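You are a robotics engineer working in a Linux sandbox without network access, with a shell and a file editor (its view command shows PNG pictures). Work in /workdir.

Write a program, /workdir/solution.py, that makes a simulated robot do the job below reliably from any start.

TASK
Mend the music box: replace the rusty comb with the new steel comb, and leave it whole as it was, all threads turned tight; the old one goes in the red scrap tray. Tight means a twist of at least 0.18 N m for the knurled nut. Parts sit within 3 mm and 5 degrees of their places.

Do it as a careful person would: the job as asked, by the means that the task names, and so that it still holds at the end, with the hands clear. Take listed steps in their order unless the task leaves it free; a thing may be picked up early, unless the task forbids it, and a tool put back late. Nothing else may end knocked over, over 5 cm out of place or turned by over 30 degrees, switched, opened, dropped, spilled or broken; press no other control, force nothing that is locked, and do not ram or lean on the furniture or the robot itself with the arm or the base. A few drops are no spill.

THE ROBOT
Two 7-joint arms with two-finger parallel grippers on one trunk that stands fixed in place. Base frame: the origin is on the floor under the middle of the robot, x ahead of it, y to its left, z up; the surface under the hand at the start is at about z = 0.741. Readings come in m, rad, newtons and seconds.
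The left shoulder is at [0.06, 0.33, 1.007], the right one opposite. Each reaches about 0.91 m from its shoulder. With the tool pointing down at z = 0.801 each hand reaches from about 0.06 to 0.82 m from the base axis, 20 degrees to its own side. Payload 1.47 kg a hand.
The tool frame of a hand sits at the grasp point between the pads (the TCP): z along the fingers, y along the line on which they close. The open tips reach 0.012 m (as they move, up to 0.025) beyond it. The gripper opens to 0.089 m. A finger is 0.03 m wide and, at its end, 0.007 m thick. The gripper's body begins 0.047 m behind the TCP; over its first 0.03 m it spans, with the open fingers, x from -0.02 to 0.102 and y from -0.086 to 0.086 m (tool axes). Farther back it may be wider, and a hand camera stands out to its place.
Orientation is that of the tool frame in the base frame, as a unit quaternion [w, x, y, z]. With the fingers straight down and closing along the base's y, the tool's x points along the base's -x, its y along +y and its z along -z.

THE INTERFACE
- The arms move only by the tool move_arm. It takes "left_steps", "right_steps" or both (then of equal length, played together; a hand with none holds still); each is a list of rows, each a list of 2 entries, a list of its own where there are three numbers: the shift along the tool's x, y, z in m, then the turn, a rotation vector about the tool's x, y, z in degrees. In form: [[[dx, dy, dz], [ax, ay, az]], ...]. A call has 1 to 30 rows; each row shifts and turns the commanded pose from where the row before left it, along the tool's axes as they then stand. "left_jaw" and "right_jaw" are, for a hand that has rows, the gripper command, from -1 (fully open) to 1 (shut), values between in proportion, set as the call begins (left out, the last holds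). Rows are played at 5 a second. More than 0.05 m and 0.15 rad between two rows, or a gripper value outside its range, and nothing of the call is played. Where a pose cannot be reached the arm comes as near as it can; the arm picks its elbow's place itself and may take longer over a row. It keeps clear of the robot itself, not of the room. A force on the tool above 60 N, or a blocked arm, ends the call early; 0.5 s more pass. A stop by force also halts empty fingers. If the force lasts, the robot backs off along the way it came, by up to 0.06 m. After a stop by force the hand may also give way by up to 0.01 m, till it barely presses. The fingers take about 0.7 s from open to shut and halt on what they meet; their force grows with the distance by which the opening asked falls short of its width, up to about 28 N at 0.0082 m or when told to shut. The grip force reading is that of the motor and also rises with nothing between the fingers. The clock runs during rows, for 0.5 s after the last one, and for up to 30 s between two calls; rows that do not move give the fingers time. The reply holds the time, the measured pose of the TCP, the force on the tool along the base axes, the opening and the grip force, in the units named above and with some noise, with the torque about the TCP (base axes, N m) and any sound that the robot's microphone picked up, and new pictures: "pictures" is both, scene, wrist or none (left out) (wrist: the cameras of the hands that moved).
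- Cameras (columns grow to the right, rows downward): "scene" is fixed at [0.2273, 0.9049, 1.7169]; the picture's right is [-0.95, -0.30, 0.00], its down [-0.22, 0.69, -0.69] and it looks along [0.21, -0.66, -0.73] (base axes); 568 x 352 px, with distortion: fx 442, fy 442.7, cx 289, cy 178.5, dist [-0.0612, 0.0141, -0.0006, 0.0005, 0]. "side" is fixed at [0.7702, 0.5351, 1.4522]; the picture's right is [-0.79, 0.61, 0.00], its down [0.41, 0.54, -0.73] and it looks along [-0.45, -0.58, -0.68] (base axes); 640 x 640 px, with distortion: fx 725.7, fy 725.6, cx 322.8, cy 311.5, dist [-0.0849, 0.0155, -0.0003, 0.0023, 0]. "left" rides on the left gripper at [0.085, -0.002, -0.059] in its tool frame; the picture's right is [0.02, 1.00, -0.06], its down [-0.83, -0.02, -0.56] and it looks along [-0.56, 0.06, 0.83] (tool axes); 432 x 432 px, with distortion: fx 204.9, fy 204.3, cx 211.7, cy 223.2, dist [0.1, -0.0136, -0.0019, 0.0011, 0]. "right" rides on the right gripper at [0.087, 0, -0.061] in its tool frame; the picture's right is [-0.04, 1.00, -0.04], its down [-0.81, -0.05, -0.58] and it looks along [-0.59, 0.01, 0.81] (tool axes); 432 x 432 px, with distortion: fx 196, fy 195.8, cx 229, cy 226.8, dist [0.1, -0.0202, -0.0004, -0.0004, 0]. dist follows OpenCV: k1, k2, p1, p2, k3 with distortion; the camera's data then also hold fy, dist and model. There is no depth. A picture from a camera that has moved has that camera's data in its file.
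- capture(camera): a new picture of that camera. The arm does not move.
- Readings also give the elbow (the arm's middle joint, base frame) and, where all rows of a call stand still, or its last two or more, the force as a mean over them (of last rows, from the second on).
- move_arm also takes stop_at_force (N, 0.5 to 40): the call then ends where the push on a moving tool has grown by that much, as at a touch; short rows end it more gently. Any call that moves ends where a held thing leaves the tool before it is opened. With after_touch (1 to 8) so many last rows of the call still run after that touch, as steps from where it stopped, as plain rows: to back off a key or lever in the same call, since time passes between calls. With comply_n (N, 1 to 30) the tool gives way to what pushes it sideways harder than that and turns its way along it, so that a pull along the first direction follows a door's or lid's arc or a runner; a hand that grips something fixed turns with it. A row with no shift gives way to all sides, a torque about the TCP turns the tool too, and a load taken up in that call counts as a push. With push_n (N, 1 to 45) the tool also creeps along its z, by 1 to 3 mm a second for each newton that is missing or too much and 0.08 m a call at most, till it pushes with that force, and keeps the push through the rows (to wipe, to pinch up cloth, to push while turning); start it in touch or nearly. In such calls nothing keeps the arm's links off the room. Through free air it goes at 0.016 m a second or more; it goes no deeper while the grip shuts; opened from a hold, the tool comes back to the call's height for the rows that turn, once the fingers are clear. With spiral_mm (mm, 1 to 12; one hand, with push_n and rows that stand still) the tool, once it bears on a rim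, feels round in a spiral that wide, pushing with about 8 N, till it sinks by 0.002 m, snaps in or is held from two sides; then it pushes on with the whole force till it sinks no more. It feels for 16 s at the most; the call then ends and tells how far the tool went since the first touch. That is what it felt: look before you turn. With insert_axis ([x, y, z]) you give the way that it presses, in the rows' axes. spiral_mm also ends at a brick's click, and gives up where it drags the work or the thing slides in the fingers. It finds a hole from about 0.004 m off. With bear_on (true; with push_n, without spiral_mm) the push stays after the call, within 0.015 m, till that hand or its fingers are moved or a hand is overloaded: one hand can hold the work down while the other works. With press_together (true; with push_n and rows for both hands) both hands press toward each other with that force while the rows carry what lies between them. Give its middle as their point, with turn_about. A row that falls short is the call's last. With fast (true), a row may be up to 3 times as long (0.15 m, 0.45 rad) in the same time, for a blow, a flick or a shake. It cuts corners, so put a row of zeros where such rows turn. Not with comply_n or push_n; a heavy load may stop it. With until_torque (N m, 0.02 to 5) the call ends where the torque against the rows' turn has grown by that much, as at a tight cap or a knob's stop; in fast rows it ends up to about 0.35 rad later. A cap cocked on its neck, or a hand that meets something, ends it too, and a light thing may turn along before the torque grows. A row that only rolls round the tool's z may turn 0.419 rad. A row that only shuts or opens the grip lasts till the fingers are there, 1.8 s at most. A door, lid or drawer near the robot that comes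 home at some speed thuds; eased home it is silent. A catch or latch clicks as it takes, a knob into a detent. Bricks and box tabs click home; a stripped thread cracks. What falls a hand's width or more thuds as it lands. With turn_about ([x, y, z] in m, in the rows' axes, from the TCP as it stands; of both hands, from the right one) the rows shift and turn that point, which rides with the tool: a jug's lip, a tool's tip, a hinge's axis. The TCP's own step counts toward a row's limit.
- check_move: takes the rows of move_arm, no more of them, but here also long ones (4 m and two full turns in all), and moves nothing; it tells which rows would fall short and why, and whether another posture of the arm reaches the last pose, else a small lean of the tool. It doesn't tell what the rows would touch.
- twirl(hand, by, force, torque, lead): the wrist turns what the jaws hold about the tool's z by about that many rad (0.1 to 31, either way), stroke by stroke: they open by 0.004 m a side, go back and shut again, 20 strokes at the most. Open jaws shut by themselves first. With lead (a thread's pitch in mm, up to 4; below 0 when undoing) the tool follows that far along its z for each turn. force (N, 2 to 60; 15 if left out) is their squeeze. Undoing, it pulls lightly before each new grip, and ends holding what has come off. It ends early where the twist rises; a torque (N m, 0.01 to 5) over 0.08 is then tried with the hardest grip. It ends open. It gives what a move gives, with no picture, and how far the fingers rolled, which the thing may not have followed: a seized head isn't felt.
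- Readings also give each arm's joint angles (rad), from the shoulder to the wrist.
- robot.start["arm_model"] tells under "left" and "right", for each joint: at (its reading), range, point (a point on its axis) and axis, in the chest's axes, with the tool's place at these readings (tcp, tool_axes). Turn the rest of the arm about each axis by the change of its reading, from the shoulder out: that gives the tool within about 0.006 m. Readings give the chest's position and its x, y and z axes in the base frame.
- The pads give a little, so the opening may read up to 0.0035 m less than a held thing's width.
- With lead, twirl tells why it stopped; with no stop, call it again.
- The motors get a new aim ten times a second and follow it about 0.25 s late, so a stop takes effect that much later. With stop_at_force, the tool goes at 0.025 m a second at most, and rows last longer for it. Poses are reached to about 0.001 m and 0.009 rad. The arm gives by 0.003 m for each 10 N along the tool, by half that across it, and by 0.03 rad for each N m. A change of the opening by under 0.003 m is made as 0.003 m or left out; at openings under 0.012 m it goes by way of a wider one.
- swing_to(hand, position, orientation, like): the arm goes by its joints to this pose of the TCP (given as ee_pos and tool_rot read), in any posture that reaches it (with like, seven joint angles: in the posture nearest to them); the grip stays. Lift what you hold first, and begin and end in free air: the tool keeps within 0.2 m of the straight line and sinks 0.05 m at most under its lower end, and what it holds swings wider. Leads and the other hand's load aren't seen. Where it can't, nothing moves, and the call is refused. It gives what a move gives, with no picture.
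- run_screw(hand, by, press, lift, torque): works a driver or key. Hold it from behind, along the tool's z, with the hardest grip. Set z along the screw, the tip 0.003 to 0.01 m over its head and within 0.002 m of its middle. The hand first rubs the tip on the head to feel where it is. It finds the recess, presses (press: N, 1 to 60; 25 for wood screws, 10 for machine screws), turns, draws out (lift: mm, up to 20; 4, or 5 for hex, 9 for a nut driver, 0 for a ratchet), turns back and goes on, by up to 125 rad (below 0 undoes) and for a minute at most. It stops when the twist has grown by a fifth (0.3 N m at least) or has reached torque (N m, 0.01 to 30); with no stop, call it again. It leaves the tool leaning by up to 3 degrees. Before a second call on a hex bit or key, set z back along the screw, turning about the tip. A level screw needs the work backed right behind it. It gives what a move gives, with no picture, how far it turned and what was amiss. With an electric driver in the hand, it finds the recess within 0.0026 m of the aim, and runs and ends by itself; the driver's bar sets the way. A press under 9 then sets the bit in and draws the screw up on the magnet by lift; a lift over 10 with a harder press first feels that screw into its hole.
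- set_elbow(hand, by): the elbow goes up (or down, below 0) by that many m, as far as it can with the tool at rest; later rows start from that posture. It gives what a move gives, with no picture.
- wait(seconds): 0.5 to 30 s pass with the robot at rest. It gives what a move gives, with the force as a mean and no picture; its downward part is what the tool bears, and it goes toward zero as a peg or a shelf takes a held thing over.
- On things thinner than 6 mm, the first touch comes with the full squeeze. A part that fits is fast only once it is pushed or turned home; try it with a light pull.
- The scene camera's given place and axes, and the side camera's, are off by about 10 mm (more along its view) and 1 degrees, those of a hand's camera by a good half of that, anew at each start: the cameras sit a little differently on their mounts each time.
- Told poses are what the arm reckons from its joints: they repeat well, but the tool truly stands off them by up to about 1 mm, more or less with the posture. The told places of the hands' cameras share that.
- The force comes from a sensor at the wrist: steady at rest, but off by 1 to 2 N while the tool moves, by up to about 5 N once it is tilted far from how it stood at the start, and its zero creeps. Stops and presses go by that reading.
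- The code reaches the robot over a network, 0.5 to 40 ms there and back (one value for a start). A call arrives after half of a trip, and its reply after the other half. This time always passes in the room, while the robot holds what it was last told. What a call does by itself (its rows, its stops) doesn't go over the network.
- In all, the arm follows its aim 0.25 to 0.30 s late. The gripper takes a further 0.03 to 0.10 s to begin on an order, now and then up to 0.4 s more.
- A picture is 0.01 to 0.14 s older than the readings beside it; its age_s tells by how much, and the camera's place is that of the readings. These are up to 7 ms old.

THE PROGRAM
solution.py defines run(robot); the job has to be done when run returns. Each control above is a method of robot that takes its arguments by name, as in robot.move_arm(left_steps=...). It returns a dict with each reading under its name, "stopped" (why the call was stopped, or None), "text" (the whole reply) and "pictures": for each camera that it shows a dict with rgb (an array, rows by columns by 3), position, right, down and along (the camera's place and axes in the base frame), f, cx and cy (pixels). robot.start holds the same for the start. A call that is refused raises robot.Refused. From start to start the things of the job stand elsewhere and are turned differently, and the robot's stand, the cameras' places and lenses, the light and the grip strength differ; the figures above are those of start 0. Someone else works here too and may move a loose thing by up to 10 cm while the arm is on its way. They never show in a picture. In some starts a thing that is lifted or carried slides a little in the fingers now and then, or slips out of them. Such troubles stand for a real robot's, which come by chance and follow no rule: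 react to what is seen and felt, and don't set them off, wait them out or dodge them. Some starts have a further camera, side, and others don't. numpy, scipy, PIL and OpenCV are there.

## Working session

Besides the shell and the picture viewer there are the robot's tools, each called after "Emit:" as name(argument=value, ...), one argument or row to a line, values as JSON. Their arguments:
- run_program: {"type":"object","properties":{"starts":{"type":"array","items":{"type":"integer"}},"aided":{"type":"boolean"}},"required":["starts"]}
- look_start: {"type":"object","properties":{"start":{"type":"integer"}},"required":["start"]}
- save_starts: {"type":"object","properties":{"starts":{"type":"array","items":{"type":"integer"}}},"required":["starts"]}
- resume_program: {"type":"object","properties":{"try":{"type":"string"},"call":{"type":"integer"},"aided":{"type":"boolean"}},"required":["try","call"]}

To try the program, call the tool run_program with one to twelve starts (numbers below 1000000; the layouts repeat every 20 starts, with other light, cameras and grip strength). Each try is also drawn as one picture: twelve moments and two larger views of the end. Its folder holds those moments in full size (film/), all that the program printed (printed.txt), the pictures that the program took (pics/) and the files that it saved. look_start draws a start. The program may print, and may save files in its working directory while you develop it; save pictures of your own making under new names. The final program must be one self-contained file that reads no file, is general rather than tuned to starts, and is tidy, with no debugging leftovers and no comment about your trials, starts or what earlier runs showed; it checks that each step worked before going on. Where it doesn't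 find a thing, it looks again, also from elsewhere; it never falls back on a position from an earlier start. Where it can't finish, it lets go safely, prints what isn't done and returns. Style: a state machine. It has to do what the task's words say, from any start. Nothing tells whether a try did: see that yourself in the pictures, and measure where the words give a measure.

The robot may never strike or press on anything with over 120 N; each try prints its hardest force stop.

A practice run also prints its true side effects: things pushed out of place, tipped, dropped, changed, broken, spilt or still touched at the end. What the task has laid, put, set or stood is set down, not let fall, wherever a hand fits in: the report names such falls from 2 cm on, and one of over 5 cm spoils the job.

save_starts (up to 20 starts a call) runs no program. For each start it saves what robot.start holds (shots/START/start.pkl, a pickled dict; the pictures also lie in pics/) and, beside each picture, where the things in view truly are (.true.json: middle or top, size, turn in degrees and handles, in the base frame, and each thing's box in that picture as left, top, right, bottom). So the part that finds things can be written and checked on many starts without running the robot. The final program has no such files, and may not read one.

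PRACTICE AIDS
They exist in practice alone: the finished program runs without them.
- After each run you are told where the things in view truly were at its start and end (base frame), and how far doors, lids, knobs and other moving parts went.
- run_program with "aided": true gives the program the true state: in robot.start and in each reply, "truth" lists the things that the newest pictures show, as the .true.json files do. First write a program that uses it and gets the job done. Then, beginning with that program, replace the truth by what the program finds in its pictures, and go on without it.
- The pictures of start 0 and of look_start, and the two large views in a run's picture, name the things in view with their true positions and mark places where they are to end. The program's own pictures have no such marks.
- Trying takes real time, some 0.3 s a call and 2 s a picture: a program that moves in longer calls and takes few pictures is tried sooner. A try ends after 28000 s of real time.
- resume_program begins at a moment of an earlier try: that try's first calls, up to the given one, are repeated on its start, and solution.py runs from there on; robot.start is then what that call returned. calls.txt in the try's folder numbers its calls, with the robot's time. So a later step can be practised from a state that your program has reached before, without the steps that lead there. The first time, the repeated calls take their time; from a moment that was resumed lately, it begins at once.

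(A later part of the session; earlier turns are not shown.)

```bash
cd /workdir && cat src/a_geom.py src/b_vision.py
```

```text
"""Mends the music box: nuts, clamp bar and rusty comb off, steel comb, bar and nuts on.

The hand cameras find the things and are calibrated on the box itself. Every part goes
through the same states (locate, grasp, carry, place, verify), and a part that is lost or
has been moved is searched for and taken up again.
"""
import re
from itertools import product

import cv2
import numpy as np
from scipy import fft
from scipy.ndimage import maximum_filter1d
from scipy.optimize import least_squares
from scipy.spatial.transform import Rotation

UP = np.array([0.0, 0.0, 1.0])
TABLE_GUESS = 0.741


# ---------------------------------------------------------------- geometry

def turn(vector):
    return cv2.Rodrigues(np.asarray(vector, float))[0]


def wrap(angle):
    return (angle + np.pi) % (2 * np.pi) - np.pi


def heading(angle):
    return np.array([np.cos(angle), np.sin(angle), 0.0])


def norm(vectors):
    return np.linalg.norm(vectors, axis=-1)


def unit(vectors):
    return vectors / (norm(vectors)[..., None] + 1e-12)


class Pose:
    """A place and an orientation; calling it maps points from its frame to the outer one."""

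    def __init__(self, p=(0.0, 0.0, 0.0), R=np.eye(3)):
        self.p, self.R = np.array(p, float), R

    @classmethod
    def level(cls, p, yaw):
        return cls(p, turn(UP * yaw))

    def __call__(self, points):
        return np.asarray(points) @ self.R.T + self.p

    def __matmul__(self, inner):
        return Pose(self(inner.p), self.R @ inner.R)

    def inside(self, points):
        return (np.asarray(points) - self.p) @ self.R

    def inverse(self):
        return Pose(-self.p @ self.R, self.R.T)

    def shifted(self, by):
        return Pose(self.p + by, self.R)

    def nudged(self, step):
        """Shifted by step[:3] and turned by step[3:], both in the outer frame."""
        return Pose(self.p + step[:3], turn(step[3:6]) @ self.R)

    @property
    def yaw(self):
        return np.arctan2(-self.R[0, 1], self.R[1, 1])

    @property
    def tilt(self):
        return np.arccos(np.clip(self.R[2, 2], -1, 1))


def blocks(*spans):
    """Boxes given as (x0, x1, y0, y1, z0, z1), as an array of low and high corners."""
    return np.array(spans, float).reshape(-1, 3, 2).transpose(0, 2, 1)


def corners(solid):
    return np.array([list(product(*block.T)) for block in solid])


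def skin(solid, spacing=0.006):
    """Points on the top and bottom faces of the blocks."""
    points = []
    for low, high in solid:
        counts = np.ceil((high - low)[:2] / spacing).astype(int) + 1
        spans = [np.linspace(low[k], high[k], counts[k]) for k in (0, 1)] + [[low[2], high[2]]]
        points.append(np.stack(np.meshgrid(*spans), -1).reshape(-1, 3))
    return np.concatenate(points)


def gap(pose, solid, points):
    """The distance of each point from the blocks of a solid."""
    local = pose.inside(points)[..., None, :]
    return norm(np.maximum(np.maximum(solid[:, 0] - local, local - solid[:, 1]), 0)).min(-1)


def grown(solid, by):
    return solid + [[-by], [by]]


def first_hit(eye, rays, pose, solid):
    """How far rays from the eye go, in their own lengths, till they meet the solid."""
    start, rays = pose.inside(eye), rays @ pose.R
    rays = np.where(np.abs(rays) < 1e-9, 1e-9, rays)
    hit = np.full(rays.shape[:-1], np.inf)
    for low, high in solid:
        a, b = (low - start) / rays, (high - start) / rays
        enter, leave = np.minimum(a, b).max(-1), np.maximum(a, b).min(-1)
        hit = np.where((enter < leave) & (leave > 0), np.minimum(hit, enter), hit)
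    return hit


# ---------------------------------------------------------------- shapes
# Metres, for a box of nominal size; box and parts share one scale, measured at the start.
# The box's frame is on the table midway between the studs, x toward the cylinder.
# A part's frame is at the middle of its underside (the comb's: of its spine), y along it.

STUD_Y, STUD_TIP, PLATE_TOP, BOX_MIDDLE = 0.034, 0.087, 0.0333, 0.031
COMB_SEAT, BAR_SEAT, NUT_SEAT, NUT_TOP = 0.053, 0.065, 0.074, 0.090
PLATE = (-0.0278, 0.0888, -0.113, 0.113)
BOX_SOLID = blocks((-0.044, 0.106, -0.13, 0.13, 0, 0.021),
                   (-0.035, 0.097, -0.121, 0.121, 0.01, PLATE_TOP),
                   (-0.011, 0.011, -0.053, 0.053, 0.025, 0.053),
                   (0.043, 0.083, -0.08, 0.113, PLATE_TOP, 0.068),
                   (0.051, 0.075, -0.08, 0.113, 0.06, 0.077),
                   (0.05, 0.075, -0.116, -0.08, PLATE_TOP, 0.087),
                   (-0.003, 0.003, STUD_Y - 0.003, STUD_Y + 0.003, 0.053, STUD_TIP),
                   (-0.003, 0.003, -STUD_Y - 0.003, -STUD_Y + 0.003, 0.053, STUD_TIP))
TRAY_RIM, TRAY_FLOOR = 0.021, 0.004
FINGER_TIP = 0.0247


def finger_tip(opening):
    return np.interp(opening, [0.03, 0.045, 0.067, 0.089], [FINGER_TIP, 0.0232, 0.0195, 0.012])


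def hand_solid(opening):
    """Fingers, links, knuckles, palm, wrist and camera, in the tool frame."""
    half, tip = opening / 2, finger_tip(opening)
    sides = [(-0.015, 0.015, half, half + 0.008, tip - 0.02, tip),
             (-0.016, 0.016, half, half + 0.014, tip - 0.04, tip - 0.02),
             (-0.018, 0.018, half, half + 0.026, tip - 0.06, tip - 0.04),
             (-0.02, 0.02, half, half + 0.042, -0.1, tip - 0.06)]
    mirrored = [(x0, x1, -y1, -y0, z0, z1) for x0, x1, y0, y1, z0, z1 in sides]
    return blocks(*sides, *mirrored, (-0.02, 0.02, -0.05, 0.05, -0.08, -0.047),
                  (-0.045, 0.045, -0.058, 0.058, -0.3, -0.077),
                  (0.062, 0.108, -0.025, 0.025, -0.11, -0.046))


def rectangle(x0, x1, y0, y1, z, spacing=0.004):
    """An outline: rows of a point and its outward normal."""
    rows = []
    for a, b in (((x0, y0), (x1, y0)), ((x1, y0), (x1, y1)), ((x1, y1), (x0, y1)), ((x0, y1), (x0, y0))):
        a, b = np.array([*a, z]), np.array([*b, z])
        count = int(norm(b - a) / spacing)
        normal = np.cross(unit(b - a), UP)
        rows += [np.r_[a + (b - a) * (k + 0.5) / count, normal] for k in range(count)]
    return np.array(rows)


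def circle(x, y, z, radius, count):
    normals = np.array([heading(2 * np.pi * k / count) for k in range(count)])
    return np.hstack([[x, y, z] + radius * normals, normals])


def scaled(outline, scale):
    return np.hstack([outline[:, :3] * scale, outline[:, 3:]])


# ---------------------------------------------------------------- vision

PLAIN_MOUNT = np.array([0, 0, 0, 0, 0, 0, 0.005])


def goldness(rgb):
    return np.sqrt(np.maximum(rgb[..., 1] - 0.5 * rgb[..., 2], 0) + 20) / 4


def redness(rgb):
    return np.sqrt(np.maximum(rgb[..., 0] - 1.4 * rgb[..., 1], 0) + 10) / 4


def greyness(rgb):
    return np.log((rgb[..., 2] + 12) / (rgb[..., 0] + 12))


class View:
    """A picture of a hand camera.

    mount corrects the camera's told data (shift, turn, focal length); its views share it.
    """

    def __init__(self, picture, mount, tool, opening):
        self.image = picture["rgb"].astype(np.float32)
        self.size = self.image.shape[1::-1]
        self.focal = np.array([picture["f"], picture.get("fy", picture["f"])])
        self.centre = np.array([picture["cx"], picture["cy"]])
        self.dist = picture.get("dist", np.zeros(5))
        left, _, right = np.linalg.svd(np.array([picture[k] for k in ("right", "down", "along")]).T)
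        self.told = Pose(picture["position"], left @ right)
        self.mount, self.tool = mount, tool
        self.fingers = hand_solid(opening)[:-1]
        self.fields = {}

    def camera(self, mount=None):
        mount = self.mount if mount is None else mount
        return self.told @ Pose(mount[:3], turn(mount[3:6]))

    def project(self, points, mount=None):
        mount = self.mount if mount is None else mount
        local = self.camera(mount).inside(points)
        x, y = (local[..., k] / np.maximum(local[..., 2], 1e-3) for k in (0, 1))
        k1, k2, p1, p2, k3 = self.dist
        r2 = np.minimum(x * x + y * y, 3.0)
        radial = 1 + r2 * (k1 + r2 * (k2 + r2 * k3))
        bent = [x * radial + 2 * p1 * x * y + p2 * (r2 + 2 * x * x),
                y * radial + 2 * p2 * x * y + p1 * (r2 + 2 * y * y)]
        return np.stack(bent, -1) * self.focal * (1 + mount[6]) + self.centre

    def sample(self, pixels):
        pixels = pixels.astype(np.float32)
        return cv2.remap(self.image, pixels[..., 0], pixels[..., 1], cv2.INTER_LINEAR,
                         borderMode=cv2.BORDER_REPLICATE)

    def frames(self, pixels):
        return ((pixels > 4) & (pixels < np.array(self.size) - 5)).all(-1)

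    def sees(self, points, solids=()):
        seen, eye = self.frames(self.project(points)), self.camera().p
        for pose, solid in [(self.tool, self.fingers), *solids]:
            seen &= first_hit(eye, points - eye, pose, solid) > 1 - 0.002 / norm(points - eye)
        return seen

    def edges(self, channel):
        if channel not in self.fields:
            self.fields[channel] = edge_field(self.image, channel)
        return self.fields[channel]

    def flatten(self, grid, solids=()):
        """The picture laid on a grid of points, and where on it the picture is valid."""
        coarse = self.sees(grid[::3, ::3], solids).astype(np.uint8)
        coarse = cv2.erode(coarse, np.ones((3, 3), np.uint8))
        valid = np.repeat(np.repeat(coarse, 3, 0), 3, 1)[:grid.shape[0], :grid.shape[1]]
        return self.sample(self.project(grid)), valid > 0


def disc(size):
    return cv2.getStructuringElement(cv2.MORPH_ELLIPSE, (size + 1, size + 1))


def level_grid(centre, half, cell):
    x, y = (np.arange(-round(h / cell), round(h / cell) + 1) * cell for h in np.broadcast_to(half, 2))
    return centre + np.stack(np.meshgrid(x, y, [0.0], indexing="ij"), -1)[:, :, 0]


def edge_field(rgb, channel, thinning=0):
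    """Edges as complex numbers of at most unit length.

    With a channel they point the way in which it falls. Without one any change of colour
    counts, and the angle is doubled so that the sense of the change doesn't matter; these
    fade beside a stronger edge within thinning pixels.
    """
    layers = channel(rgb)[..., None] if channel else np.log(rgb + 20)
    layers = np.atleast_3d(cv2.GaussianBlur(layers, (0, 0), 0.9))
    slope = np.gradient(layers, axis=0) + 1j * np.gradient(layers, axis=1)
    if channel:
        return -slope[..., 0] / (np.abs(slope[..., 0]) + 0.04)
    return (slope ** 2).sum(-1) / (cv2.dilate((np.abs(slope) ** 2).sum(-1), disc(2 * thinning)) + 0.03 ** 2)


def search(views, outlines, grid, yaws, channel=None, solids=(), allowed=True):
    """Slides level outlines over a grid; gives the best score there is for each cell,
    with the yaw and the outline's number that reached it."""
    cell = grid[1, 0, 0] - grid[0, 0, 0]
    field, cover = 0, 0
    for view in views:
        rgb, valid = view.flatten(grid, solids)
        weight = valid / norm(grid - view.camera().p) ** 4
        field, cover = field + edge_field(rgb, channel) * weight, cover + weight
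    field = field / (cover + 1e-9)
    margin = int(max(norm(outline[:, :2]).max() for outline in outlines) / cell) + 2
    shape = [fft.next_fast_len(n + margin) for n in field.shape]
    spectrum = fft.fft2(field.astype(np.complex64), shape)
    best = np.full(field.shape + (3,), -1.0)
    for number, outline in enumerate(outlines):
        for yaw in yaws:
            spin = np.exp(1j * yaw)
            places = (outline[:, 0] + 1j * outline[:, 1]) * spin / cell
            normals = ((outline[:, 3] + 1j * outline[:, 4]) * spin) ** (1 if channel else 2)
            stamp = np.zeros(shape, np.complex64)
            np.add.at(stamp, (np.rint(places.real).astype(int), np.rint(places.imag).astype(int)), normals)
            score = fft.ifft2(spectrum * fft.fft2(stamp).conj()).real / len(outline)
            score = score[:field.shape[0], :field.shape[1]]
            better = (score > best[..., 0]) & allowed
            best[better, 0], best[better, 1:] = score[better], (yaw, number)
    return best


def peaks(best, grid, count, apart):
    """The highest scores of a search, as (score, pose, outline number)."""
    scores, found = best[..., 0].copy(), []
    for _ in range(count):
        at = np.unravel_index(scores.argmax(), scores.shape)
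        found.append((scores[at], Pose.level(grid[at], best[at][1]), int(best[at][2])))
        scores[norm(grid - grid[at]) < apart] = -1
    return found


def across_edges(view, pose, outline):
    """An outline's pixels, its outward normals in the picture, and pixels per metre along them."""
    points, outward = pose(outline[:, :3]), outline[:, 3:] @ pose.R.T
    pixels = view.project(points)
    along = unit(view.project(points + 0.001 * np.cross(pose.R[:, 2], outward)) - pixels)
    across = along[:, ::-1] * [1, -1]
    gain = ((view.project(points + 0.001 * outward) - pixels) * across).sum(-1) * 1000
    return pixels, across * np.where(gain < 0, -1, 1)[:, None], np.abs(gain)


def find_edges(view, pose, outline, reach, channel):
    """Looks across an outline, up to reach metres, for the picture's edges.

    Gives the outline's points that have one, its pixels and the picture's normals there.
    """
    if not len(outline):
        return np.zeros((0, 3)), np.zeros((0, 2)), np.zeros((0, 2))
    pixels, across, gain = across_edges(view, pose, outline)
    span = np.maximum(gain * reach, 1.5)
    steps = np.arange(-np.ceil(span.max()) - 3, np.ceil(span.max()) + 3.1, 0.5)
    line = pixels[:, None] + steps[:, None] * across[:, None]
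    rgb = sum(view.sample(line + k * across[:, None, ::-1] * [1, -1]) for k in (-1, 0, 1)) / 3
    if channel:
        slope = -np.gradient(cv2.GaussianBlur(channel(rgb), (7, 1), 1.2), axis=1)
    else:
        slope = norm(np.gradient(cv2.GaussianBlur(np.sqrt(rgb + 10) / 5, (7, 1), 1.2), axis=1))
    crest = (slope >= np.roll(slope, 1, 1)) & (slope > np.roll(slope, -1, 1))
    liking = crest * slope * np.maximum(1 - 0.6 * (steps / span[:, None]) ** 2, 0)
    rows, at = np.arange(len(outline)), liking[:, 1:-1].argmax(1) + 1
    before, top, after = (slope[rows, at + k] for k in (-1, 0, 1))
    offset = steps[at] + 0.25 * np.clip((after - before) / (2 * top - before - after + 1e-9), -1, 1)
    found = liking[rows, at] > 0.012
    return outline[found, :3], (pixels + offset[:, None] * across)[found], across[found]


def find_hole(view, pose, radius, reach):
    """The pixel of the round hole nearest to the pose, in its plane, and how clear it is."""
    cell = radius / 8
    local = level_grid(np.zeros(3), reach + 3 * radius, cell)
    rgb = view.sample(view.project(pose(local)))
    distance = norm(local) / radius
    middle = len(local) // 2
    near = distance[middle - 20:middle + 21, middle - 20:middle + 21]
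    ring, disc = (np.float32(k / k.sum()) for k in ((near > 1.4) & (near < 2.2), near < 0.8))
    log = np.log(rgb + 12)
    face = cv2.filter2D(log, -1, ring)
    grain = np.maximum(cv2.filter2D(log * log, -1, ring) - face ** 2, 0).sum(-1)
    contrast = (cv2.filter2D(log * log, -1, disc) - 2 * cv2.filter2D(log, -1, disc) * face + face ** 2).sum(-1)
    clarity = np.sqrt(np.maximum(contrast, 0)) / (np.sqrt(grain) + 0.05) * (norm(local) <= reach)
    centre = local[np.unravel_index(clarity.argmax(), clarity.shape)]
    for _ in range(4):
        offset = (local - centre) / radius
        distance = norm(offset)
        basis = np.dstack([np.ones_like(distance), offset[..., :2]])
        ring = (distance > 1.4) & (distance < 2.2)
        change = norm(rgb - basis @ np.linalg.lstsq(basis[ring], rgb[ring], rcond=None)[0])
        weight = np.clip(2 * change / (np.median(change[distance < 0.9]) + 1e-6) - 0.5, 0, 1)
        weight = weight * np.clip((1.45 - distance) / 0.2, 0, 1) + 1e-9
        centre = (local * weight[..., None]).sum((0, 1)) / weight.sum()
    return view.project(pose(centre)), clarity.max()


class Shape:
    """How a thing looks from above: its outline, its round holes and the channel it shows in."""

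    def __init__(self, outline, holes=(), bore=0.0, channel=None, edge_weight=0.8):
        self.outline, self.holes = outline, np.array(holes, float).reshape(-1, 3)
        self.bore, self.channel, self.edge_weight = bore, channel, edge_weight


class Sighting:
    """The edges and holes of a shape that one view shows near a pose."""

    def __init__(self, view, shape, pose, reach, solids=()):
        self.view, self.shape = view, shape
        self.outline = shape.outline[view.sees(pose(shape.outline[:, :3]), solids)]
        self.points, self.pixels, self.across = find_edges(view, pose, self.outline, reach, shape.channel)
        self.which = np.flatnonzero(view.sees(pose(shape.holes), solids))
        found = [find_hole(view, Pose(pose(shape.holes[k]), pose.R), shape.bore, reach) for k in self.which]
        self.hole_pixels = np.array([pixel for pixel, _ in found]).reshape(-1, 2)
        self.clarity = np.array([clarity for _, clarity in found])

    def hole_errors(self, pose, mount=None, holes=None):
        holes = self.shape.holes if holes is None else holes
        return self.view.project(pose(holes[self.which]), mount) - self.hole_pixels

    def errors(self, pose, mount=None, stretch=1.0, holes=None):
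        """Weighted pixel errors, flattened for outliers."""
        edges = ((self.view.project(pose(self.points * stretch), mount) - self.pixels) * self.across).sum(-1)
        weights = np.minimum(self.clarity / 3, 1)[:, None] * 5
        return np.r_[soften(edges, 0.6) * self.shape.edge_weight,
                     (soften(self.hole_errors(pose, mount, holes), 0.7) * weights).ravel()]

    def edge_scores(self, pose):
        pixels, across, _ = across_edges(self.view, pose, self.outline)
        normals = (across[:, 1] + 1j * across[:, 0]) ** (1 if self.shape.channel else 2)
        columns, rows = np.rint(np.clip(pixels, 0, np.array(self.view.size) - 1)).astype(int).T
        return (self.view.edges(self.shape.channel)[rows, columns] * normals.conj()).real

    def hole_scores(self, pose):
        return np.clip(self.clarity / 2 - 0.5, 0, 1) * np.clip(2.5 - norm(self.hole_errors(pose)), 0, 1)


def soften(errors, width):
    return np.sign(errors) * width * np.sqrt(np.log1p((errors / width) ** 2))


class Fit:
    """A shape's pose fitted to views.

    slack is how far the pose may be off, in its six freedoms; zero holds a freedom still.
    edges and holes, each from 0 to 1, say how well the pictures bear the pose out.
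    """

    def __init__(self, views, shape, pose, slack, reaches, solids=()):
        slack = np.array(slack, float)
        free = np.diag(slack)[:, slack > 0]
        start, step = pose, np.zeros(free.shape[1])

        def residuals(x):
            at = start.nudged(free @ x)
            return np.concatenate([sighting.errors(at) for sighting in sightings] + [x])

        for reach in reaches:
            sightings = [Sighting(view, shape, pose, reach, solids) for view in views]
            step = least_squares(residuals, step, max_nfev=15, x_scale=0.2).x
            pose = start.nudged(free @ step)
        edges = np.concatenate([sighting.edge_scores(pose) for sighting in sightings])
        holes = np.concatenate([sighting.hole_scores(pose) for sighting in sightings])
        self.pose = pose
        self.edges = edges.sum() / max(len(edges), 0.3 * len(shape.outline))
        self.holes = holes.sum() / max(len(holes), len(shape.holes), 1)


def plate_shape(scale, with_nuts=False):
    bores = [(0, y, NUT_TOP) for y in (STUD_Y, -STUD_Y)] if with_nuts else []
    return Shape(scaled(rectangle(*PLATE, PLATE_TOP), scale), np.array(bores) * scale, 0.003 * scale, goldness)


def box_cover(box, scale):
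    """What stands on the plate and may hide its edges."""
    stack = blocks((-0.013, 0.042, -0.055, 0.055, COMB_SEAT, NUT_SEAT))
    return [(box, np.concatenate([grown(BOX_SOLID[2:], 0.002), stack]) * scale)]


def calibrate(views, box, scale, first, with_mount, load):
    """Fits the box's pose, and with_mount the camera's mount, to views from all round.

    The first time the nuts are still on: their bores count too, and the box's height and
    scale are fitted. The mount changes in place. Gives the box's pose and scale, and how
    well the edges (in the worst view) and the bores agree.
    """
    mount = views[0].mount
    slack = np.r_[np.array([0.006] * 3 + [0.01] * 3 + [0.005]) * with_mount,
                  0.02, 0.02, 0.02 * first, 0.1, 0.05 * first, 0.0015, 0.0015]
    start = np.r_[PLAIN_MOUNT if with_mount else mount, box.p, box.yaw, scale, 0.0007, 0.0007]
    plate, x = plate_shape(1.0, first), np.zeros(len(slack))

    def unpack(x):
        values = start + slack * x
        bores = plate.holes * values[11] + values[12:12 + len(plate.holes), None] * UP
        return values[:7], Pose.level(values[7:10], values[10]), values[11], bores

    def residuals(x):
        new_mount, new_box, new_scale, bores = unpack(x)
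        errors = [sighting.errors(new_box, new_mount, new_scale / scale, bores) for sighting in sightings]
        return np.concatenate(errors + [x])

    for reach in (0.012, 0.006, 0.004, 0.002, 0.0015):
        mount[:], box, scale, bores = unpack(x)
        shape = Shape(scaled(plate.outline, scale), bores if reach < 0.005 else (), 0.003 * scale, goldness)
        sightings = [Sighting(view, shape, box, reach, box_cover(box, scale) + load(view)) for view in views]
        x = least_squares(residuals, x, max_nfev=20, x_scale=0.2).x
    mount[:], box, scale, bores = unpack(x)
    edges = min(np.r_[sighting.edge_scores(box), 0].mean() for sighting in sightings)
    holes = np.concatenate([sighting.hole_scores(box) for sighting in sightings] + [[0]]).mean()
    return box, scale, edges, holes
```

```bash
cd /workdir && cat src/b_vision2.py src/c_arm.py
```

```text
# ---------------------------------------------------------------- finding a part in any pose

def steps(span, spacing=0.008):
    count = int(np.ceil(norm(span) / spacing))
    return (np.arange(count)[:, None] + 0.5) / count * span


class Body:
    """The surface of prisms with holes, for telling how it shows from any side.

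    facets holds a point and a normal as long as its area; ridges a point, a direction
    and the normals of the two faces that meet there. The points count from the middle.
    """

    def __init__(self, prisms, holes, bore):
        self.facets, self.ridges = [], []
        for number, (ring, axis) in enumerate(prisms):
            self.add_prism(ring, axis, ends=(1,) if number else (0, 1))
        for x, y, top in holes:
            for z, outward in ((0, -UP), (top, UP)):
                self.ridges += [(row[:3], np.cross(UP, row[3:]), outward, outward) for row in circle(x, y, z, bore, 10)]
        self.facets, self.ridges = np.float32(self.facets), np.float32(self.ridges)
        self.middle = (self.ridges[:, 0].min(0) + self.ridges[:, 0].max(0)) / 2
        self.facets[:, 0] -= self.middle
        self.ridges[:, 0] -= self.middle

    def add_prism(self, ring, axis, ends):
        sides = np.roll(ring, -1, 0) - ring
        normals, along, hub = unit(np.cross(sides, axis)), unit(axis), ring.mean(0)
        for start, side, normal, last in zip(ring, sides, normals, np.roll(normals, 1, 0)):
            points = (start + steps(side)[:, None] + steps(axis)).reshape(-1, 3)
            self.facets += [(point, normal * norm(side) * norm(axis) / len(points)) for point in points]
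            self.ridges += [(point, along, normal, last) for point in start + steps(axis)]
            area = np.cross(start - hub, side) @ along / 2
            for end in ends:
                outward = along if end else -along
                self.ridges += [(point, unit(side), normal, outward) for point in start + end * axis + steps(side)]
                self.facets += [(end * axis + hub + share * (start + side / 2 - hub), outward * area / 2)
                                for share in (0.5, 0.87)]


def laid_flat(turns):
    """The nearest orientations in which one of a thing's axes is upright."""
    up = turns[..., 2, :]
    axis = np.sign(up) * (np.abs(up) == np.abs(up).max(-1, keepdims=True))
    swing = np.cross(axis, up)
    return turns @ Rotation.from_rotvec(unit(swing) * np.arcsin(norm(swing))[..., None]).as_matrix()


class Change:
    """Where a view differs from an earlier one from its place, or else from the bare table.

    Its maps are those of an ideal pinhole camera. They tell nothing where the unknown
    solids show; the standing solids hide what is behind them.
    """

    FOCAL = 220

    def __init__(self, view, earlier, level, standing, unknown):
        self.camera = camera = view.camera()
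        rays = level_grid(UP, 1.0, 1 / self.FOCAL) @ camera.R.T
        points = camera.p + rays * (level - camera.p[2]) / np.minimum(rays[..., 2:], -0.01)
        now = view.sample(view.project(points))
        before = earlier.sample(earlier.project(points)) if earlier else cv2.medianBlur(now.astype(np.uint8), 201)
        self.edges = edge_field(now, None, thinning=2).astype(np.complex64)
        before, now = (np.sqrt(cv2.GaussianBlur(np.float32(image), (0, 0), 0.8) + 10) for image in (before, now))
        before *= np.median(now / before)
        differs = norm(np.maximum(np.maximum(cv2.erode(before, None) - now, now - cv2.dilate(before, None)), 0))
        self.evidence = np.clip(4 * differs / np.maximum(cv2.dilate(differs, disc(6)), 1.2) - 2, -0.7, 1)
        for pose, solid in unknown:
            self.evidence[first_hit(camera.p, rays, pose, solid) < np.inf] = 0
        self.depth = np.where(view.frames(view.project(points)), np.float32(np.inf), 0)
        self.depth[[0, -1]] = self.depth[:, [0, -1]] = 0
        for pose, solid in [(view.tool, grown(view.fingers, 0.004)), *standing]:
            self.depth[:] = np.minimum(self.depth, first_hit(camera.p, rays, pose, solid) + 0.008)

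    def look_up(self, x, y, z):
        """The cells of the maps for points in the camera's frame, and whether these are in sight."""
        row, column = (np.clip(k / z * self.FOCAL + self.FOCAL + 0.5, 0, 2 * self.FOCAL).astype(int) for k in (x, y))
        cells = row * len(self.depth) + column
        return cells, (z > 0) & (z < self.depth.take(cells))

    def scores(self, body, places, turns):
        """For many poses of a body: the changed area that it covers, and how well its ridges show."""
        eyes = np.einsum("nij,ni->nj", turns, self.camera.p - places).astype(np.float32)
        places = np.float32(self.camera.inside(places).T[..., None])
        turns = np.float32((self.camera.R.T @ turns).transpose(1, 0, 2))

        def facing(rows, k):
            return eyes @ rows[:, k].T - (rows[:, 0] * rows[:, k]).sum(1)

        cells, seen = self.look_up(*(turns @ body.facets[:, 0].T + places))
        area = (np.maximum(facing(body.facets, 1), 0) * seen * self.evidence.take(cells)).sum(1) / norm(eyes)
        (x, y, z), (dx, dy, dz) = turns @ body.ridges[:, 0].T + places, turns @ body.ridges[:, 1].T
        cells, seen = self.look_up(x, y, z)
        seen &= np.maximum(facing(body.ridges, 2), facing(body.ridges, 3)) > 0
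        dx, dy, edges = dx - dz * x / z, dy - dz * y / z, self.edges.take(cells)
        agreement = ((dy * dy - dx * dx) * edges.real - 2 * dx * dy * edges.imag) / (dx * dx + dy * dy + 0.05)
        return area, ((agreement - 0.08) * seen).sum(1)


class Hunt:
    """The pose of a body that best explains the changes, bred from random poses round the seeds
    and from the hinted poses.

    sunk tells which points lie inside other things. cover and edges say how well the
    body's silhouette and its ridges are borne out.
    """

    FLIPS = Rotation.from_euler("ZY", [(z, y) for z in (0, 180) for y in range(0, 360, 45)], degrees=True).as_matrix()

    def __init__(self, body, changes, seeds, hints, sunk):
        self.body, self.changes, self.sunk = body, changes, sunk
        self.random = np.random.default_rng(0)
        places = self.random.choice(seeds, 5000) + self.random.normal(0, 0.003, (5000, 3))
        turns = Rotation.from_euler("ZXY", self.random.uniform(-1, 1, (5000, 3)) * [np.pi, 0.6, np.pi]).as_matrix()
        for number, hint in enumerate(hints):
            places[number], turns[number] = hint(body.middle), hint.R
        best = np.argsort(-self.rate(places, turns)[0])[:200]
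        places, turns, _ = self.breed(places[best], turns[best], 0.015, 0.001)
        for _ in range(2):
            flipped = np.tile(turns[0] @ self.FLIPS, (2, 1, 1))
            flipped = np.r_[flipped, Rotation.random(32, self.random).as_matrix()]
            places = np.tile(places[0], (len(flipped), 1))
            flat = self.breed(places, laid_flat(flipped), 0.006, 0.0004, level=True)
            places, turns, scores = self.breed(places, flipped, 0.006, 0.0004)
            if flat[2][0] > scores[0] - 0.15:
                places, turns, _ = flat
        self.pose = Pose(places[0] - turns[0] @ body.middle, turns[0])
        _, (self.cover,), (self.edges,) = self.rate(places[:1], turns[:1])

    def rate(self, places, turns):
        area, agreement = np.mean([change.scores(self.body, places, turns) for change in self.changes], 0)
        cover = 4 * area / norm(self.body.facets[:, 1]).sum()
        edges = 1.5 * agreement / len(self.body.ridges)
        points = self.body.ridges[::7, 0] @ turns.transpose(0, 2, 1) + places[:, None]
        return cover + 6 * edges - 5 * self.sunk(points).mean(1), cover, edges

    def breed(self, places, turns, widest, finest, level=False, litter=20):
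        """Improves poses by ever smaller random moves and drops the worst; gives the best first."""
        points = self.body.ridges[:, 0]
        lever = np.sqrt(((points ** 2).sum(1)[:, None] - points ** 2).max(0))
        for spread in np.geomspace(widest, finest, 24):
            family = np.arange(len(places)) * litter
            places, turns = np.repeat(places, litter, 0), np.repeat(turns, litter, 0)
            moves = self.random.normal(0, spread, (2, *places.shape))
            shifts, swings = moves * self.random.integers(2, size=moves.shape)
            shifts[family] = swings[family] = 0
            places = places + np.einsum("nij,nj->ni", turns, shifts)
            turns = turns @ Rotation.from_rotvec(swings / lever * (turns[:, 2] if level else 1)).as_matrix()
            scores = self.rate(places, turns)[0]
            best = family + scores.reshape(-1, litter).argmax(1)
            best = best[np.argsort(-scores[best])[:max(int(0.9 * len(best)), 4)]]
            places, turns, scores = places[best], turns[best], scores[best]
        return places, turns, scores


def changed_places(changes, centre, half, sunk):
    """The points in space at which most views have changed."""
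    points = (level_grid(centre, half, 0.005)[:, :, None] + np.arange(0.005, 0.12, 0.01)[:, None] * UP).reshape(-1, 3)
    votes = 0
    for change in changes:
        cells, seen = change.look_up(*change.camera.inside(points).T)
        votes = votes + seen * cv2.blur(change.evidence, (5, 5)).take(cells)
    votes = np.where(sunk(points), -np.inf, votes)
    return points[votes >= votes.max() - 0.4 * abs(votes.max())]


# ---------------------------------------------------------------- arms
# An aim is the tool's x, y, z, its yaw, and its lean from straight down (a turn about x and y).

DOWN = np.diag([-1.0, 1.0, -1.0])
WRIST = 0.25
STILL = [[0.0, 0.0, 0.0], [0.0, 0.0, 0.0]]


class Setback(Exception):
    """A step didn't work out; the job looks again and goes on."""


class GiveUp(Exception):
    """The job can't be finished."""


def lean(aim):
    return turn([*aim[4:], 0])


def tool_pose(aim):
    return Pose(aim[:3], lean(aim) @ turn(UP * aim[3]) @ DOWN)


def raised(aim, by):
    return aim + np.r_[UP * by, 0, 0, 0]


def drawn_back(aim, by):
    return aim - np.r_[tool_pose(aim).R[:, 2] * by, 0, 0, 0]


class Arm:
    """One arm. Rows count from the commanded pose, so that pose is kept here as aim."""

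    def __init__(self, robot, side):
        self.robot, self.side = robot, side
        self.sign = 1 if side == "left" else -1
        self.shoulder = np.array([0.06, 0.33 * self.sign, 1.007])
        self.elbow = np.array([0.08, 0.42 * self.sign, 1.27])
        self.mount = PLAIN_MOUNT.copy()
        self.calibrated = False
        self.reply = robot.start
        self.posture = self.read("joint angles")
        self.aim = self.measured()

    def read(self, name):
        return np.array(self.reply[f"{self.side}_{name}"])

    @property
    def tool(self):
        w, x, y, z = self.read("tool_rot")
        return Pose(self.read("ee_pos"), Rotation.from_quat([x, y, z, w]).as_matrix())

    @property
    def opening(self):
        return float(self.read("grip_width"))

    @property
    def stopped(self):
        return self.reply["stopped"] or ""

    def forearm(self, aim):
        """About the forearm's direction, as it is with the tool's lean taken out."""
        return unit(drawn_back(aim, WRIST)[:3] - self.elbow) @ lean(aim)

    def twist(self, aim):
        """The wrist's turn from the one yaw that it can't take."""
        x, y, _ = self.forearm(aim)
        return self.sign * (aim[3] - np.arctan2(y, x))

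    def twisted(self, aim, twist):
        return aim + [0, 0, 0, self.sign * (twist - self.twist(aim)), 0, 0]

    def aim_at(self, tool, twist=np.pi):
        """The aim for a tool pose, its yaw unwrapped around the given twist of the wrist."""
        swing = unit(np.cross(tool.R[:, 2], UP)) * (np.pi - tool.tilt)
        aim = np.r_[tool.p, Pose(R=turn(-swing) @ tool.R).yaw, swing[:2]]
        return self.twisted(aim, twist + wrap(self.twist(aim) - twist))

    def measured(self):
        return self.aim_at(self.tool, self.read("joint angles")[6] + np.pi)

    def reaches(self, aim, spare=0.0):
        wrist = drawn_back(aim, WRIST)[:3] - self.shoulder
        out, leaning = norm(wrist[:2]), norm(aim[4:])
        return (out > 0.2 and np.hypot(out - 0.076, wrist[2]) < 0.62 and self.forearm(aim)[2] > -0.87
                and abs(self.twist(aim) - np.pi) < 2.75 - 0.4 * leaning - spare)

    def upright(self, point, yaw):
        """An aim pointing down at a point, as near to the yaw as the wrist allows."""
        aim = np.r_[point, yaw, 0, 0]
        return self.twisted(aim, np.clip(self.twist(aim) % (2 * np.pi), 0.5, 2 * np.pi - 0.5))

    def play(self, rows, opening=None, **options):
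        if opening is not None:
            options[f"{self.side}_jaw"] = float(np.clip(1 - 2 * opening / 0.089, -1, 1))
        self.reply = self.robot.move_arm(**{f"{self.side}_steps": rows}, **options)

    def pause(self, rows=1, opening=None, **options):
        self.play([STILL] * rows, opening, **options)

    def follow(self, aims, step=0.03, opening=None, stop_at_force=None):
        """Goes through the aims in straight lines. Gives False if it stopped at a touch."""
        path = [self.aim]
        for aim in aims:
            change = aim - path[-1]
            count = int(np.ceil(max(norm(change[:3]) / step, np.abs(change[3:]).sum() / 0.14, 1)))
            path += list(np.linspace(path[-1], aim, count + 1)[1:])
        options = {"stop_at_force": stop_at_force} if stop_at_force else {}
        for first in range(0, len(path) - 1, 30):
            part = path[first:first + 31]
            poses = [tool_pose(aim) for aim in part]
            moves = [a.inverse() @ b for a, b in zip(poses, poses[1:])]
            self.play([[m.p.tolist(), Rotation.from_matrix(m.R).as_rotvec(degrees=True).tolist()]
                       for m in moves], opening, **options)
            self.aim, opening = part[-1], None
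            if self.stopped:
                self.take_up(part)
                if stop_at_force and "force on the tool changed" in self.stopped:
                    return False
                raise Setback(self.stopped)
            if self.astray():
                self.pause(2)
                if self.astray():
                    self.aim = self.measured()
                    raise Setback("the arm fell short of its aim")
        return True

    def astray(self):
        error = self.measured() - self.aim
        return norm(error[:3]) > 0.008 or norm(error[3:]) > 0.04

    def take_up(self, path):
        """After a stop, the commanded pose is where the tool got to on its path."""
        here = self.measured()
        line = np.concatenate([np.linspace(a, b, 40) for a, b in zip(path, path[1:])])
        off = norm((line - here) * [1, 1, 1, 0.2, 0.2, 0.2])
        self.aim = line[off.argmin()] if off.min() < 0.003 else here

    def glide(self, aims, step=0.02, opening=None):
        """Goes through free air, where what error is left shows how the commanded pose has drifted."""
        self.follow(aims, step, opening)
        error = self.measured() - self.aim
        self.aim = self.aim + 0.6 * error
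        return error

    def settle(self, aim):
        for _ in range(3):
            error = self.glide([aim], 0.01)
            if norm(error[:3]) < 0.0008 and norm(error[3:]) < 0.01:
                break

    def feel(self, aim, force, step=0.002):
        """Moves gently toward an aim; gives True if it touched something on the way."""
        return not self.follow([aim], step=step, stop_at_force=force)

    def drag(self, shift, push):
        """Moves sideways, bearing down all the way."""
        count = int(np.clip(norm(shift) / 0.002, 5, 30))
        self.play([STILL] * 3, push_n=push)
        self.play([[(shift @ self.tool.R / count).tolist(), STILL[1]]] * count, push_n=push, stop_at_force=10)
        self.aim = self.measured()

    def force(self):
        self.pause(3)
        return self.read("mean force")

    def look(self):
        self.pause(pictures="wrist")
        return View(self.reply["pictures"][self.side], self.mount, self.tool, self.opening)

    def unwind(self):
        """Brings the shoulder back to its first posture, where passing its dead point has wound it up."""
        if np.abs(self.read("joint angles") - self.posture)[[0, 2, 4]].max() > 1.2:
            like = [*self.posture[:6], self.read("joint angles")[6]]
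            self.reply = self.robot.swing_to(hand=self.side, position=self.read("ee_pos").tolist(),
                                             orientation=self.read("tool_rot").tolist(), like=list(map(float, like)))
            self.aim = self.measured()

    def twirl(self, by, **options):
        """Gives how far the fingers rolled."""
        self.reply = self.robot.twirl(hand=self.side, by=by, force=20, **options)
        self.aim = self.measured()
        return abs(self.reply.get("fingers rolled", by))
```

```bash
cd /workdir && cat src/d_world.py
```

```text
# ---------------------------------------------------------------- the things

SLIDES = (0, 0.012, -0.012, 0.024, -0.024, 0.037, -0.037)


class Grip:
    """A way to hold a part: the tool's pose in its frame and the width between the pads.

    With an upright grip the part can be set down the right way up.
    """

    def __init__(self, tips, approach, closing, width, cost, upright=True):
        approach, closing = np.array(approach, float), np.array(closing, float)
        self.pose = Pose(tips - approach * finger_tip(width), np.c_[np.cross(closing, approach), closing, approach])
        self.width, self.cost, self.upright = width, cost, upright


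class Part:
    """A loose part: its shape, how it is gripped, its seat on the box and where it is now."""

    def __init__(self, name, metal, scale, solid, outline, holes, bore, grip_height, seat):
        self.name, self.metal = name, metal
        self.solid = solid * scale
        self.shape = Shape(scaled(outline, scale), np.array(holes) * scale, bore * scale, None, 0.5)
        self.width, self.height = 2 * self.solid[0, 1, 0], self.solid[0, 1, 2]
        self.grip_height = grip_height
        self.seat = Pose(np.array(seat) * scale)
        self.round = len(holes) == 1
        self.toothed = len(solid) > 1
        self.body = Body(self.prisms(), self.shape.holes, self.shape.bore)
        self.grips = sorted([*self.top_grips(), *self.other_grips()], key=lambda grip: grip.cost)
        self.pose = None
        self.sure = True
        self.on_studs = self.tight = self.fallen = False

    def prisms(self):
        """The part as profiles, each with the line along which it is drawn out."""
        if self.round:
            wheel, collar = (circle(0, 0, self.height / 2, share * self.width, 16)[:, :3] for share in (0.49, 0.31))
            return [(wheel, UP * self.height / 2), (collar[::-1], -UP * self.height / 2)]
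        (back, end, _), (front, _, top) = self.solid[0]
        tips, _, thin = self.solid[-1, 1]
        profile = [(back, 0), (back, top), (front, top)] + [(front, thin), (tips, thin)] * self.toothed + [(tips, 0)]
        return [(np.array([(x, end, z) for x, z in profile]), np.array([0, -2 * end, 0]))]

    def top_grips(self):
        """The grips from above; those at the middle and at full depth cost nothing."""
        for angle, slide, rise in product(np.radians(range(0, 360, 15) if self.round else (90, -90)),
                                          (0, 0.008, -0.008) if self.round else SLIDES,
                                          (0, (0.35 if self.round else 0.2) * self.height)):
            yield Grip(slide * heading(angle) + UP * (self.grip_height + rise), -UP, heading(angle + np.pi / 2),
                       self.width, 20 * abs(slide) + 60 * rise)

    def other_grips(self):
        """The grips for a part that lies on its side or on its back."""
        if self.round:
            for angle in np.radians(range(0, 360, 15)):
                closing = heading(angle + np.pi / 2)
                yield Grip(UP * 0.4 * self.height, UP, closing, 0.62 * self.width, 2, False)
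                slant = turn(closing * np.radians(-62))
                yield Grip(UP * 0.75 * self.height - slant @ (UP * 0.0035 + heading(angle) * 0.004), -slant @ UP,
                           closing, self.width, 1.5)
            return
        back, front = self.solid[0, 0, 0], self.solid[-1, 1, 0]
        for slide, way in product(SLIDES, (1, -1)):
            cost = 2.5 - 12 * abs(slide)
            for side, depth in product((1, -1), (0.003, -0.002)):
                yield Grip([side * depth, slide, self.height / 2], [side, 0, 0], way * UP, self.height,
                           cost - 60 * depth, False)
            if self.toothed:
                yield Grip([(back + front) / 2, slide, 0.7 * self.height], UP, [way, 0, 0], front - back, cost, False)

    def points(self, pose=None):
        return (pose or self.pose)(self.body.ridges[:, 0] + self.body.middle)

    @property
    def middle(self):
        return self.pose(self.body.middle)

    def looks_right(self, view, pose):
        """Whether the colour at a pose is that of the part's metal; glare may be brass or steel."""
        points = pose(skin(self.solid * [0.7, 0.7, 1], 0.003))
        points = points[view.sees(points)]
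        if not len(points):
            return False
        red, green, blue = np.median(view.sample(view.project(points)[None])[0], 0) + 12
        if green > 245:
            return self.metal != "rust"
        return self.metal == ("brass" if green > 1.42 * blue and red < 1.38 * green else
                              "rust" if red > 1.28 * green else "steel")

    def slack(self, sideways, upward):
        """The freedoms of a fit in which the part stays level."""
        return [sideways, sideways, upward, 0, 0, 0 if self.round else 0.05]

    def borne_out(self, fit):
        return fit.edges > (0.3 if self.round else 0.47) and fit.holes > 0.45


def make_nut(name, scale, y):
    return Part(name, "brass", scale, blocks((-0.013, 0.013, -0.013, 0.013, 0, 0.016)),
                circle(0, 0, 0.016, 0.0126, 28), [(0, 0, 0.016)], 0.003, 0.0045, (0, y, NUT_SEAT))


def make_bar(scale):
    return Part("clamp bar", "brass", scale, blocks((-0.009, 0.009, -0.052, 0.052, 0, 0.009)),
                rectangle(-0.009, 0.009, -0.052, 0.052, 0.009),
                [(0, STUD_Y, 0.009), (0, -STUD_Y, 0.009)], 0.0035, 0.002, (0, 0, BAR_SEAT))


def make_comb(name, metal, scale):
    teeth = rectangle(0.009, 0.0415, -0.054, 0.054, 0.003)
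    outline = np.r_[rectangle(-0.009, 0.009, -0.055, 0.055, 0.012), teeth[teeth[:, 3] > 0.5]]
    solid = blocks((-0.009, 0.009, -0.055, 0.055, 0, 0.012), (0.009, 0.0415, -0.054, 0.054, 0, 0.003))
    return Part(name, metal, scale, solid, outline, [(0, STUD_Y, 0.012), (0, -STUD_Y, 0.012)], 0.0035, 0.005,
                (0, 0, COMB_SEAT))


class Tray:
    def __init__(self, pose, half):
        self.pose, self.half = pose, half

    @property
    def shape(self):
        x, y = self.half
        return Shape(rectangle(-x, x, -y, y, TRAY_RIM), channel=redness)

    @property
    def solid(self):
        x, y = self.half
        wall = 0.005
        return blocks((-x, wall - x, -y, y, 0, TRAY_RIM), (x - wall, x, -y, y, 0, TRAY_RIM),
                      (-x, x, -y, wall - y, 0, TRAY_RIM), (-x, x, y - wall, y, 0, TRAY_RIM),
                      (-x, x, -y, y, 0, TRAY_FLOOR))

    def holds(self, part):
        points = self.pose.inside(part.points())
        return (np.abs(points[:, :2]) < self.half).all() and points[:, 2].min() < TRAY_FLOOR + 0.004

    def refit(self, views, solids=()):
        """Fits the rim's place and size, from the outside in; gives how well the pictures bear it out."""
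        slack = np.array([0.02, 0.02, 0.2, 0.1, 0.1])
        self.half = self.half + 0.006

        def unpack(x):
            x = x * slack
            return self.pose.nudged([x[0], x[1], 0, 0, 0, x[2]]), np.r_[1 + x[3:], 1]

        def residuals(x):
            pose, stretch = unpack(x)
            return np.concatenate([sighting.errors(pose, stretch=stretch) for sighting in sightings] + [x])

        for reach in (0.02, 0.01, 0.003):
            sightings = [Sighting(view, self.shape, self.pose, reach, solids) for view in views]
            self.pose, stretch = unpack(least_squares(residuals, np.zeros(5), max_nfev=15, x_scale=0.2).x)
            self.half = self.half * stretch[:2]
        return Fit(views, self.shape, self.pose, [0.001, 0.001, 0, 0, 0, 0], [0.002], solids).edges


class Bench:
    """The table top as the survey shows it: where it is bare, and what stands around."""

    CELL = 0.005

    def __init__(self, views, table, solids):
        self.grid = level_grid(np.array([0.5, 0.0, table]), (0.4, 0.7), self.CELL)
        bare, pale, seen, behind = (np.zeros(self.grid.shape[:2], bool) for _ in range(4))
        for view in views:
            rgb, valid = view.flatten(self.grid, solids)
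            behind |= view.flatten(self.grid)[1] & ~valid
            log = np.log(cv2.medianBlur(rgb.astype(np.uint8), 3) + 12.0)
            colour = np.dstack([log[..., 0] - log[..., 1], log[..., 1] - log[..., 2], 0.2 * log[..., 1]])
            near = valid & (np.abs(self.grid[..., 0] - 0.42) < 0.15) & (np.abs(self.grid[..., 1]) < 0.45)
            bare |= valid & (norm((colour - np.median(colour[near], 0)) * [1, 0.6, 1]) < 0.14)
            red, _, blue = np.moveaxis(log - np.median(log[near], 0), -1, 0)
            pale |= valid & (blue > 0.2) & (blue > red + 0.2)
            seen |= valid
        other = cv2.morphologyEx(np.uint8(~bare & (seen | ~behind)), cv2.MORPH_OPEN, disc(2))
        leaflet, self.leaflet = self.find_leaflet(pale)
        self.beyond = (cv2.morphologyEx(other, cv2.MORPH_OPEN, disc(16)) | leaflet) > 0
        self.room = cv2.distanceTransform(1 - (other | leaflet), cv2.DIST_L2, 3) * self.CELL
        self.inset = cv2.distanceTransform(np.uint8(~self.beyond), cv2.DIST_L2, 3) * self.CELL

    def find_leaflet(self, pale):
        """The large pale thing at the back: its cells, and points on its face, which leans away."""
        back = cv2.morphologyEx(np.uint8(pale & (self.grid[..., 0] > 0.5)), cv2.MORPH_CLOSE, disc(2))
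        count, labels, stats, _ = cv2.connectedComponentsWithStats(back, connectivity=4)
        cells, areas = np.zeros_like(back), stats[1:, cv2.CC_STAT_AREA]
        if count < 2 or areas.max() * self.CELL ** 2 < 0.008:
            return cells, np.zeros((0, 3))
        hull = cv2.convexHull(cv2.findNonZero(np.uint8(labels == areas.argmax() + 1)))
        cv2.fillConvexPoly(cells, hull, 1)
        hull = cv2.approxPolyDP(hull, 3, True)[:, 0]
        ends = self.grid[hull[:, 1], hull[:, 0]]
        sides = np.roll(ends, -1, 0) - ends
        front = (ends + sides / 2)[:, 0] < ends[:, 0].mean()
        foot = (np.abs(sides[:, 1]) * front).argmax()
        points = self.grid[::2, ::2][cells[::2, ::2] > 0]
        along = (points - ends[foot]) @ unit(sides[foot])
        depth = np.abs(np.cross(unit(sides[foot]), points - ends[foot])[:, 2])
        within = (along > along[depth < 0.04].min() - 0.01) & (along < along[depth < 0.04].max() + 0.01)
        return cells, (points + np.minimum(0.015 + 1.5 * depth, 0.3)[:, None] * UP)[within]

    def at(self, layer, points):
        cells = np.rint((np.asarray(points)[..., :2] - self.grid[0, 0, :2]) / self.CELL).astype(int)
        cells = np.clip(cells, 0, np.array(layer.shape) - 1)
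        return layer[cells[..., 0], cells[..., 1]]


def find_box(views, centre, half):
    """The box by the edges of its brass plate: pose (or its half turn), scale and score."""
    grid = level_grid(centre + UP * PLATE_TOP, half, 0.003)
    plate = rectangle(*(np.array(PLATE) - [BOX_MIDDLE, BOX_MIDDLE, 0, 0]), 0)
    scales = (0.9, 0.94, 0.98, 1.02, 1.06, 1.1, 1.14)
    best = search(views, [scaled(plate, s) for s in scales], grid, np.radians(np.arange(-90, 90, 3)), goldness)
    score, middle, number = peaks(best, grid, 1, 0.05)[0]
    return middle @ Pose((-BOX_MIDDLE * scales[number], 0, -PLATE_TOP)), scales[number], score


def half_turned(box, scale):
    return box @ Pose.level((2 * BOX_MIDDLE * scale, 0, 0), np.pi)


def find_tray(views, centre, half, solids):
    grid = level_grid(centre + UP * 0.015, half, 0.003)
    halves = [np.array([x, y]) for x in (0.048, 0.056) for y in (0.072, 0.082)]
    outlines = [rectangle(-x, x, -y, y, 0) for x, y in halves]
    best = search(views, outlines, grid, np.radians(np.arange(-90, 90, 4)), redness, solids)
    score, pose, number = peaks(best, grid, 1, 0.05)[0]
    return Tray(pose.shifted(-UP * 0.015), halves[number]), score
```

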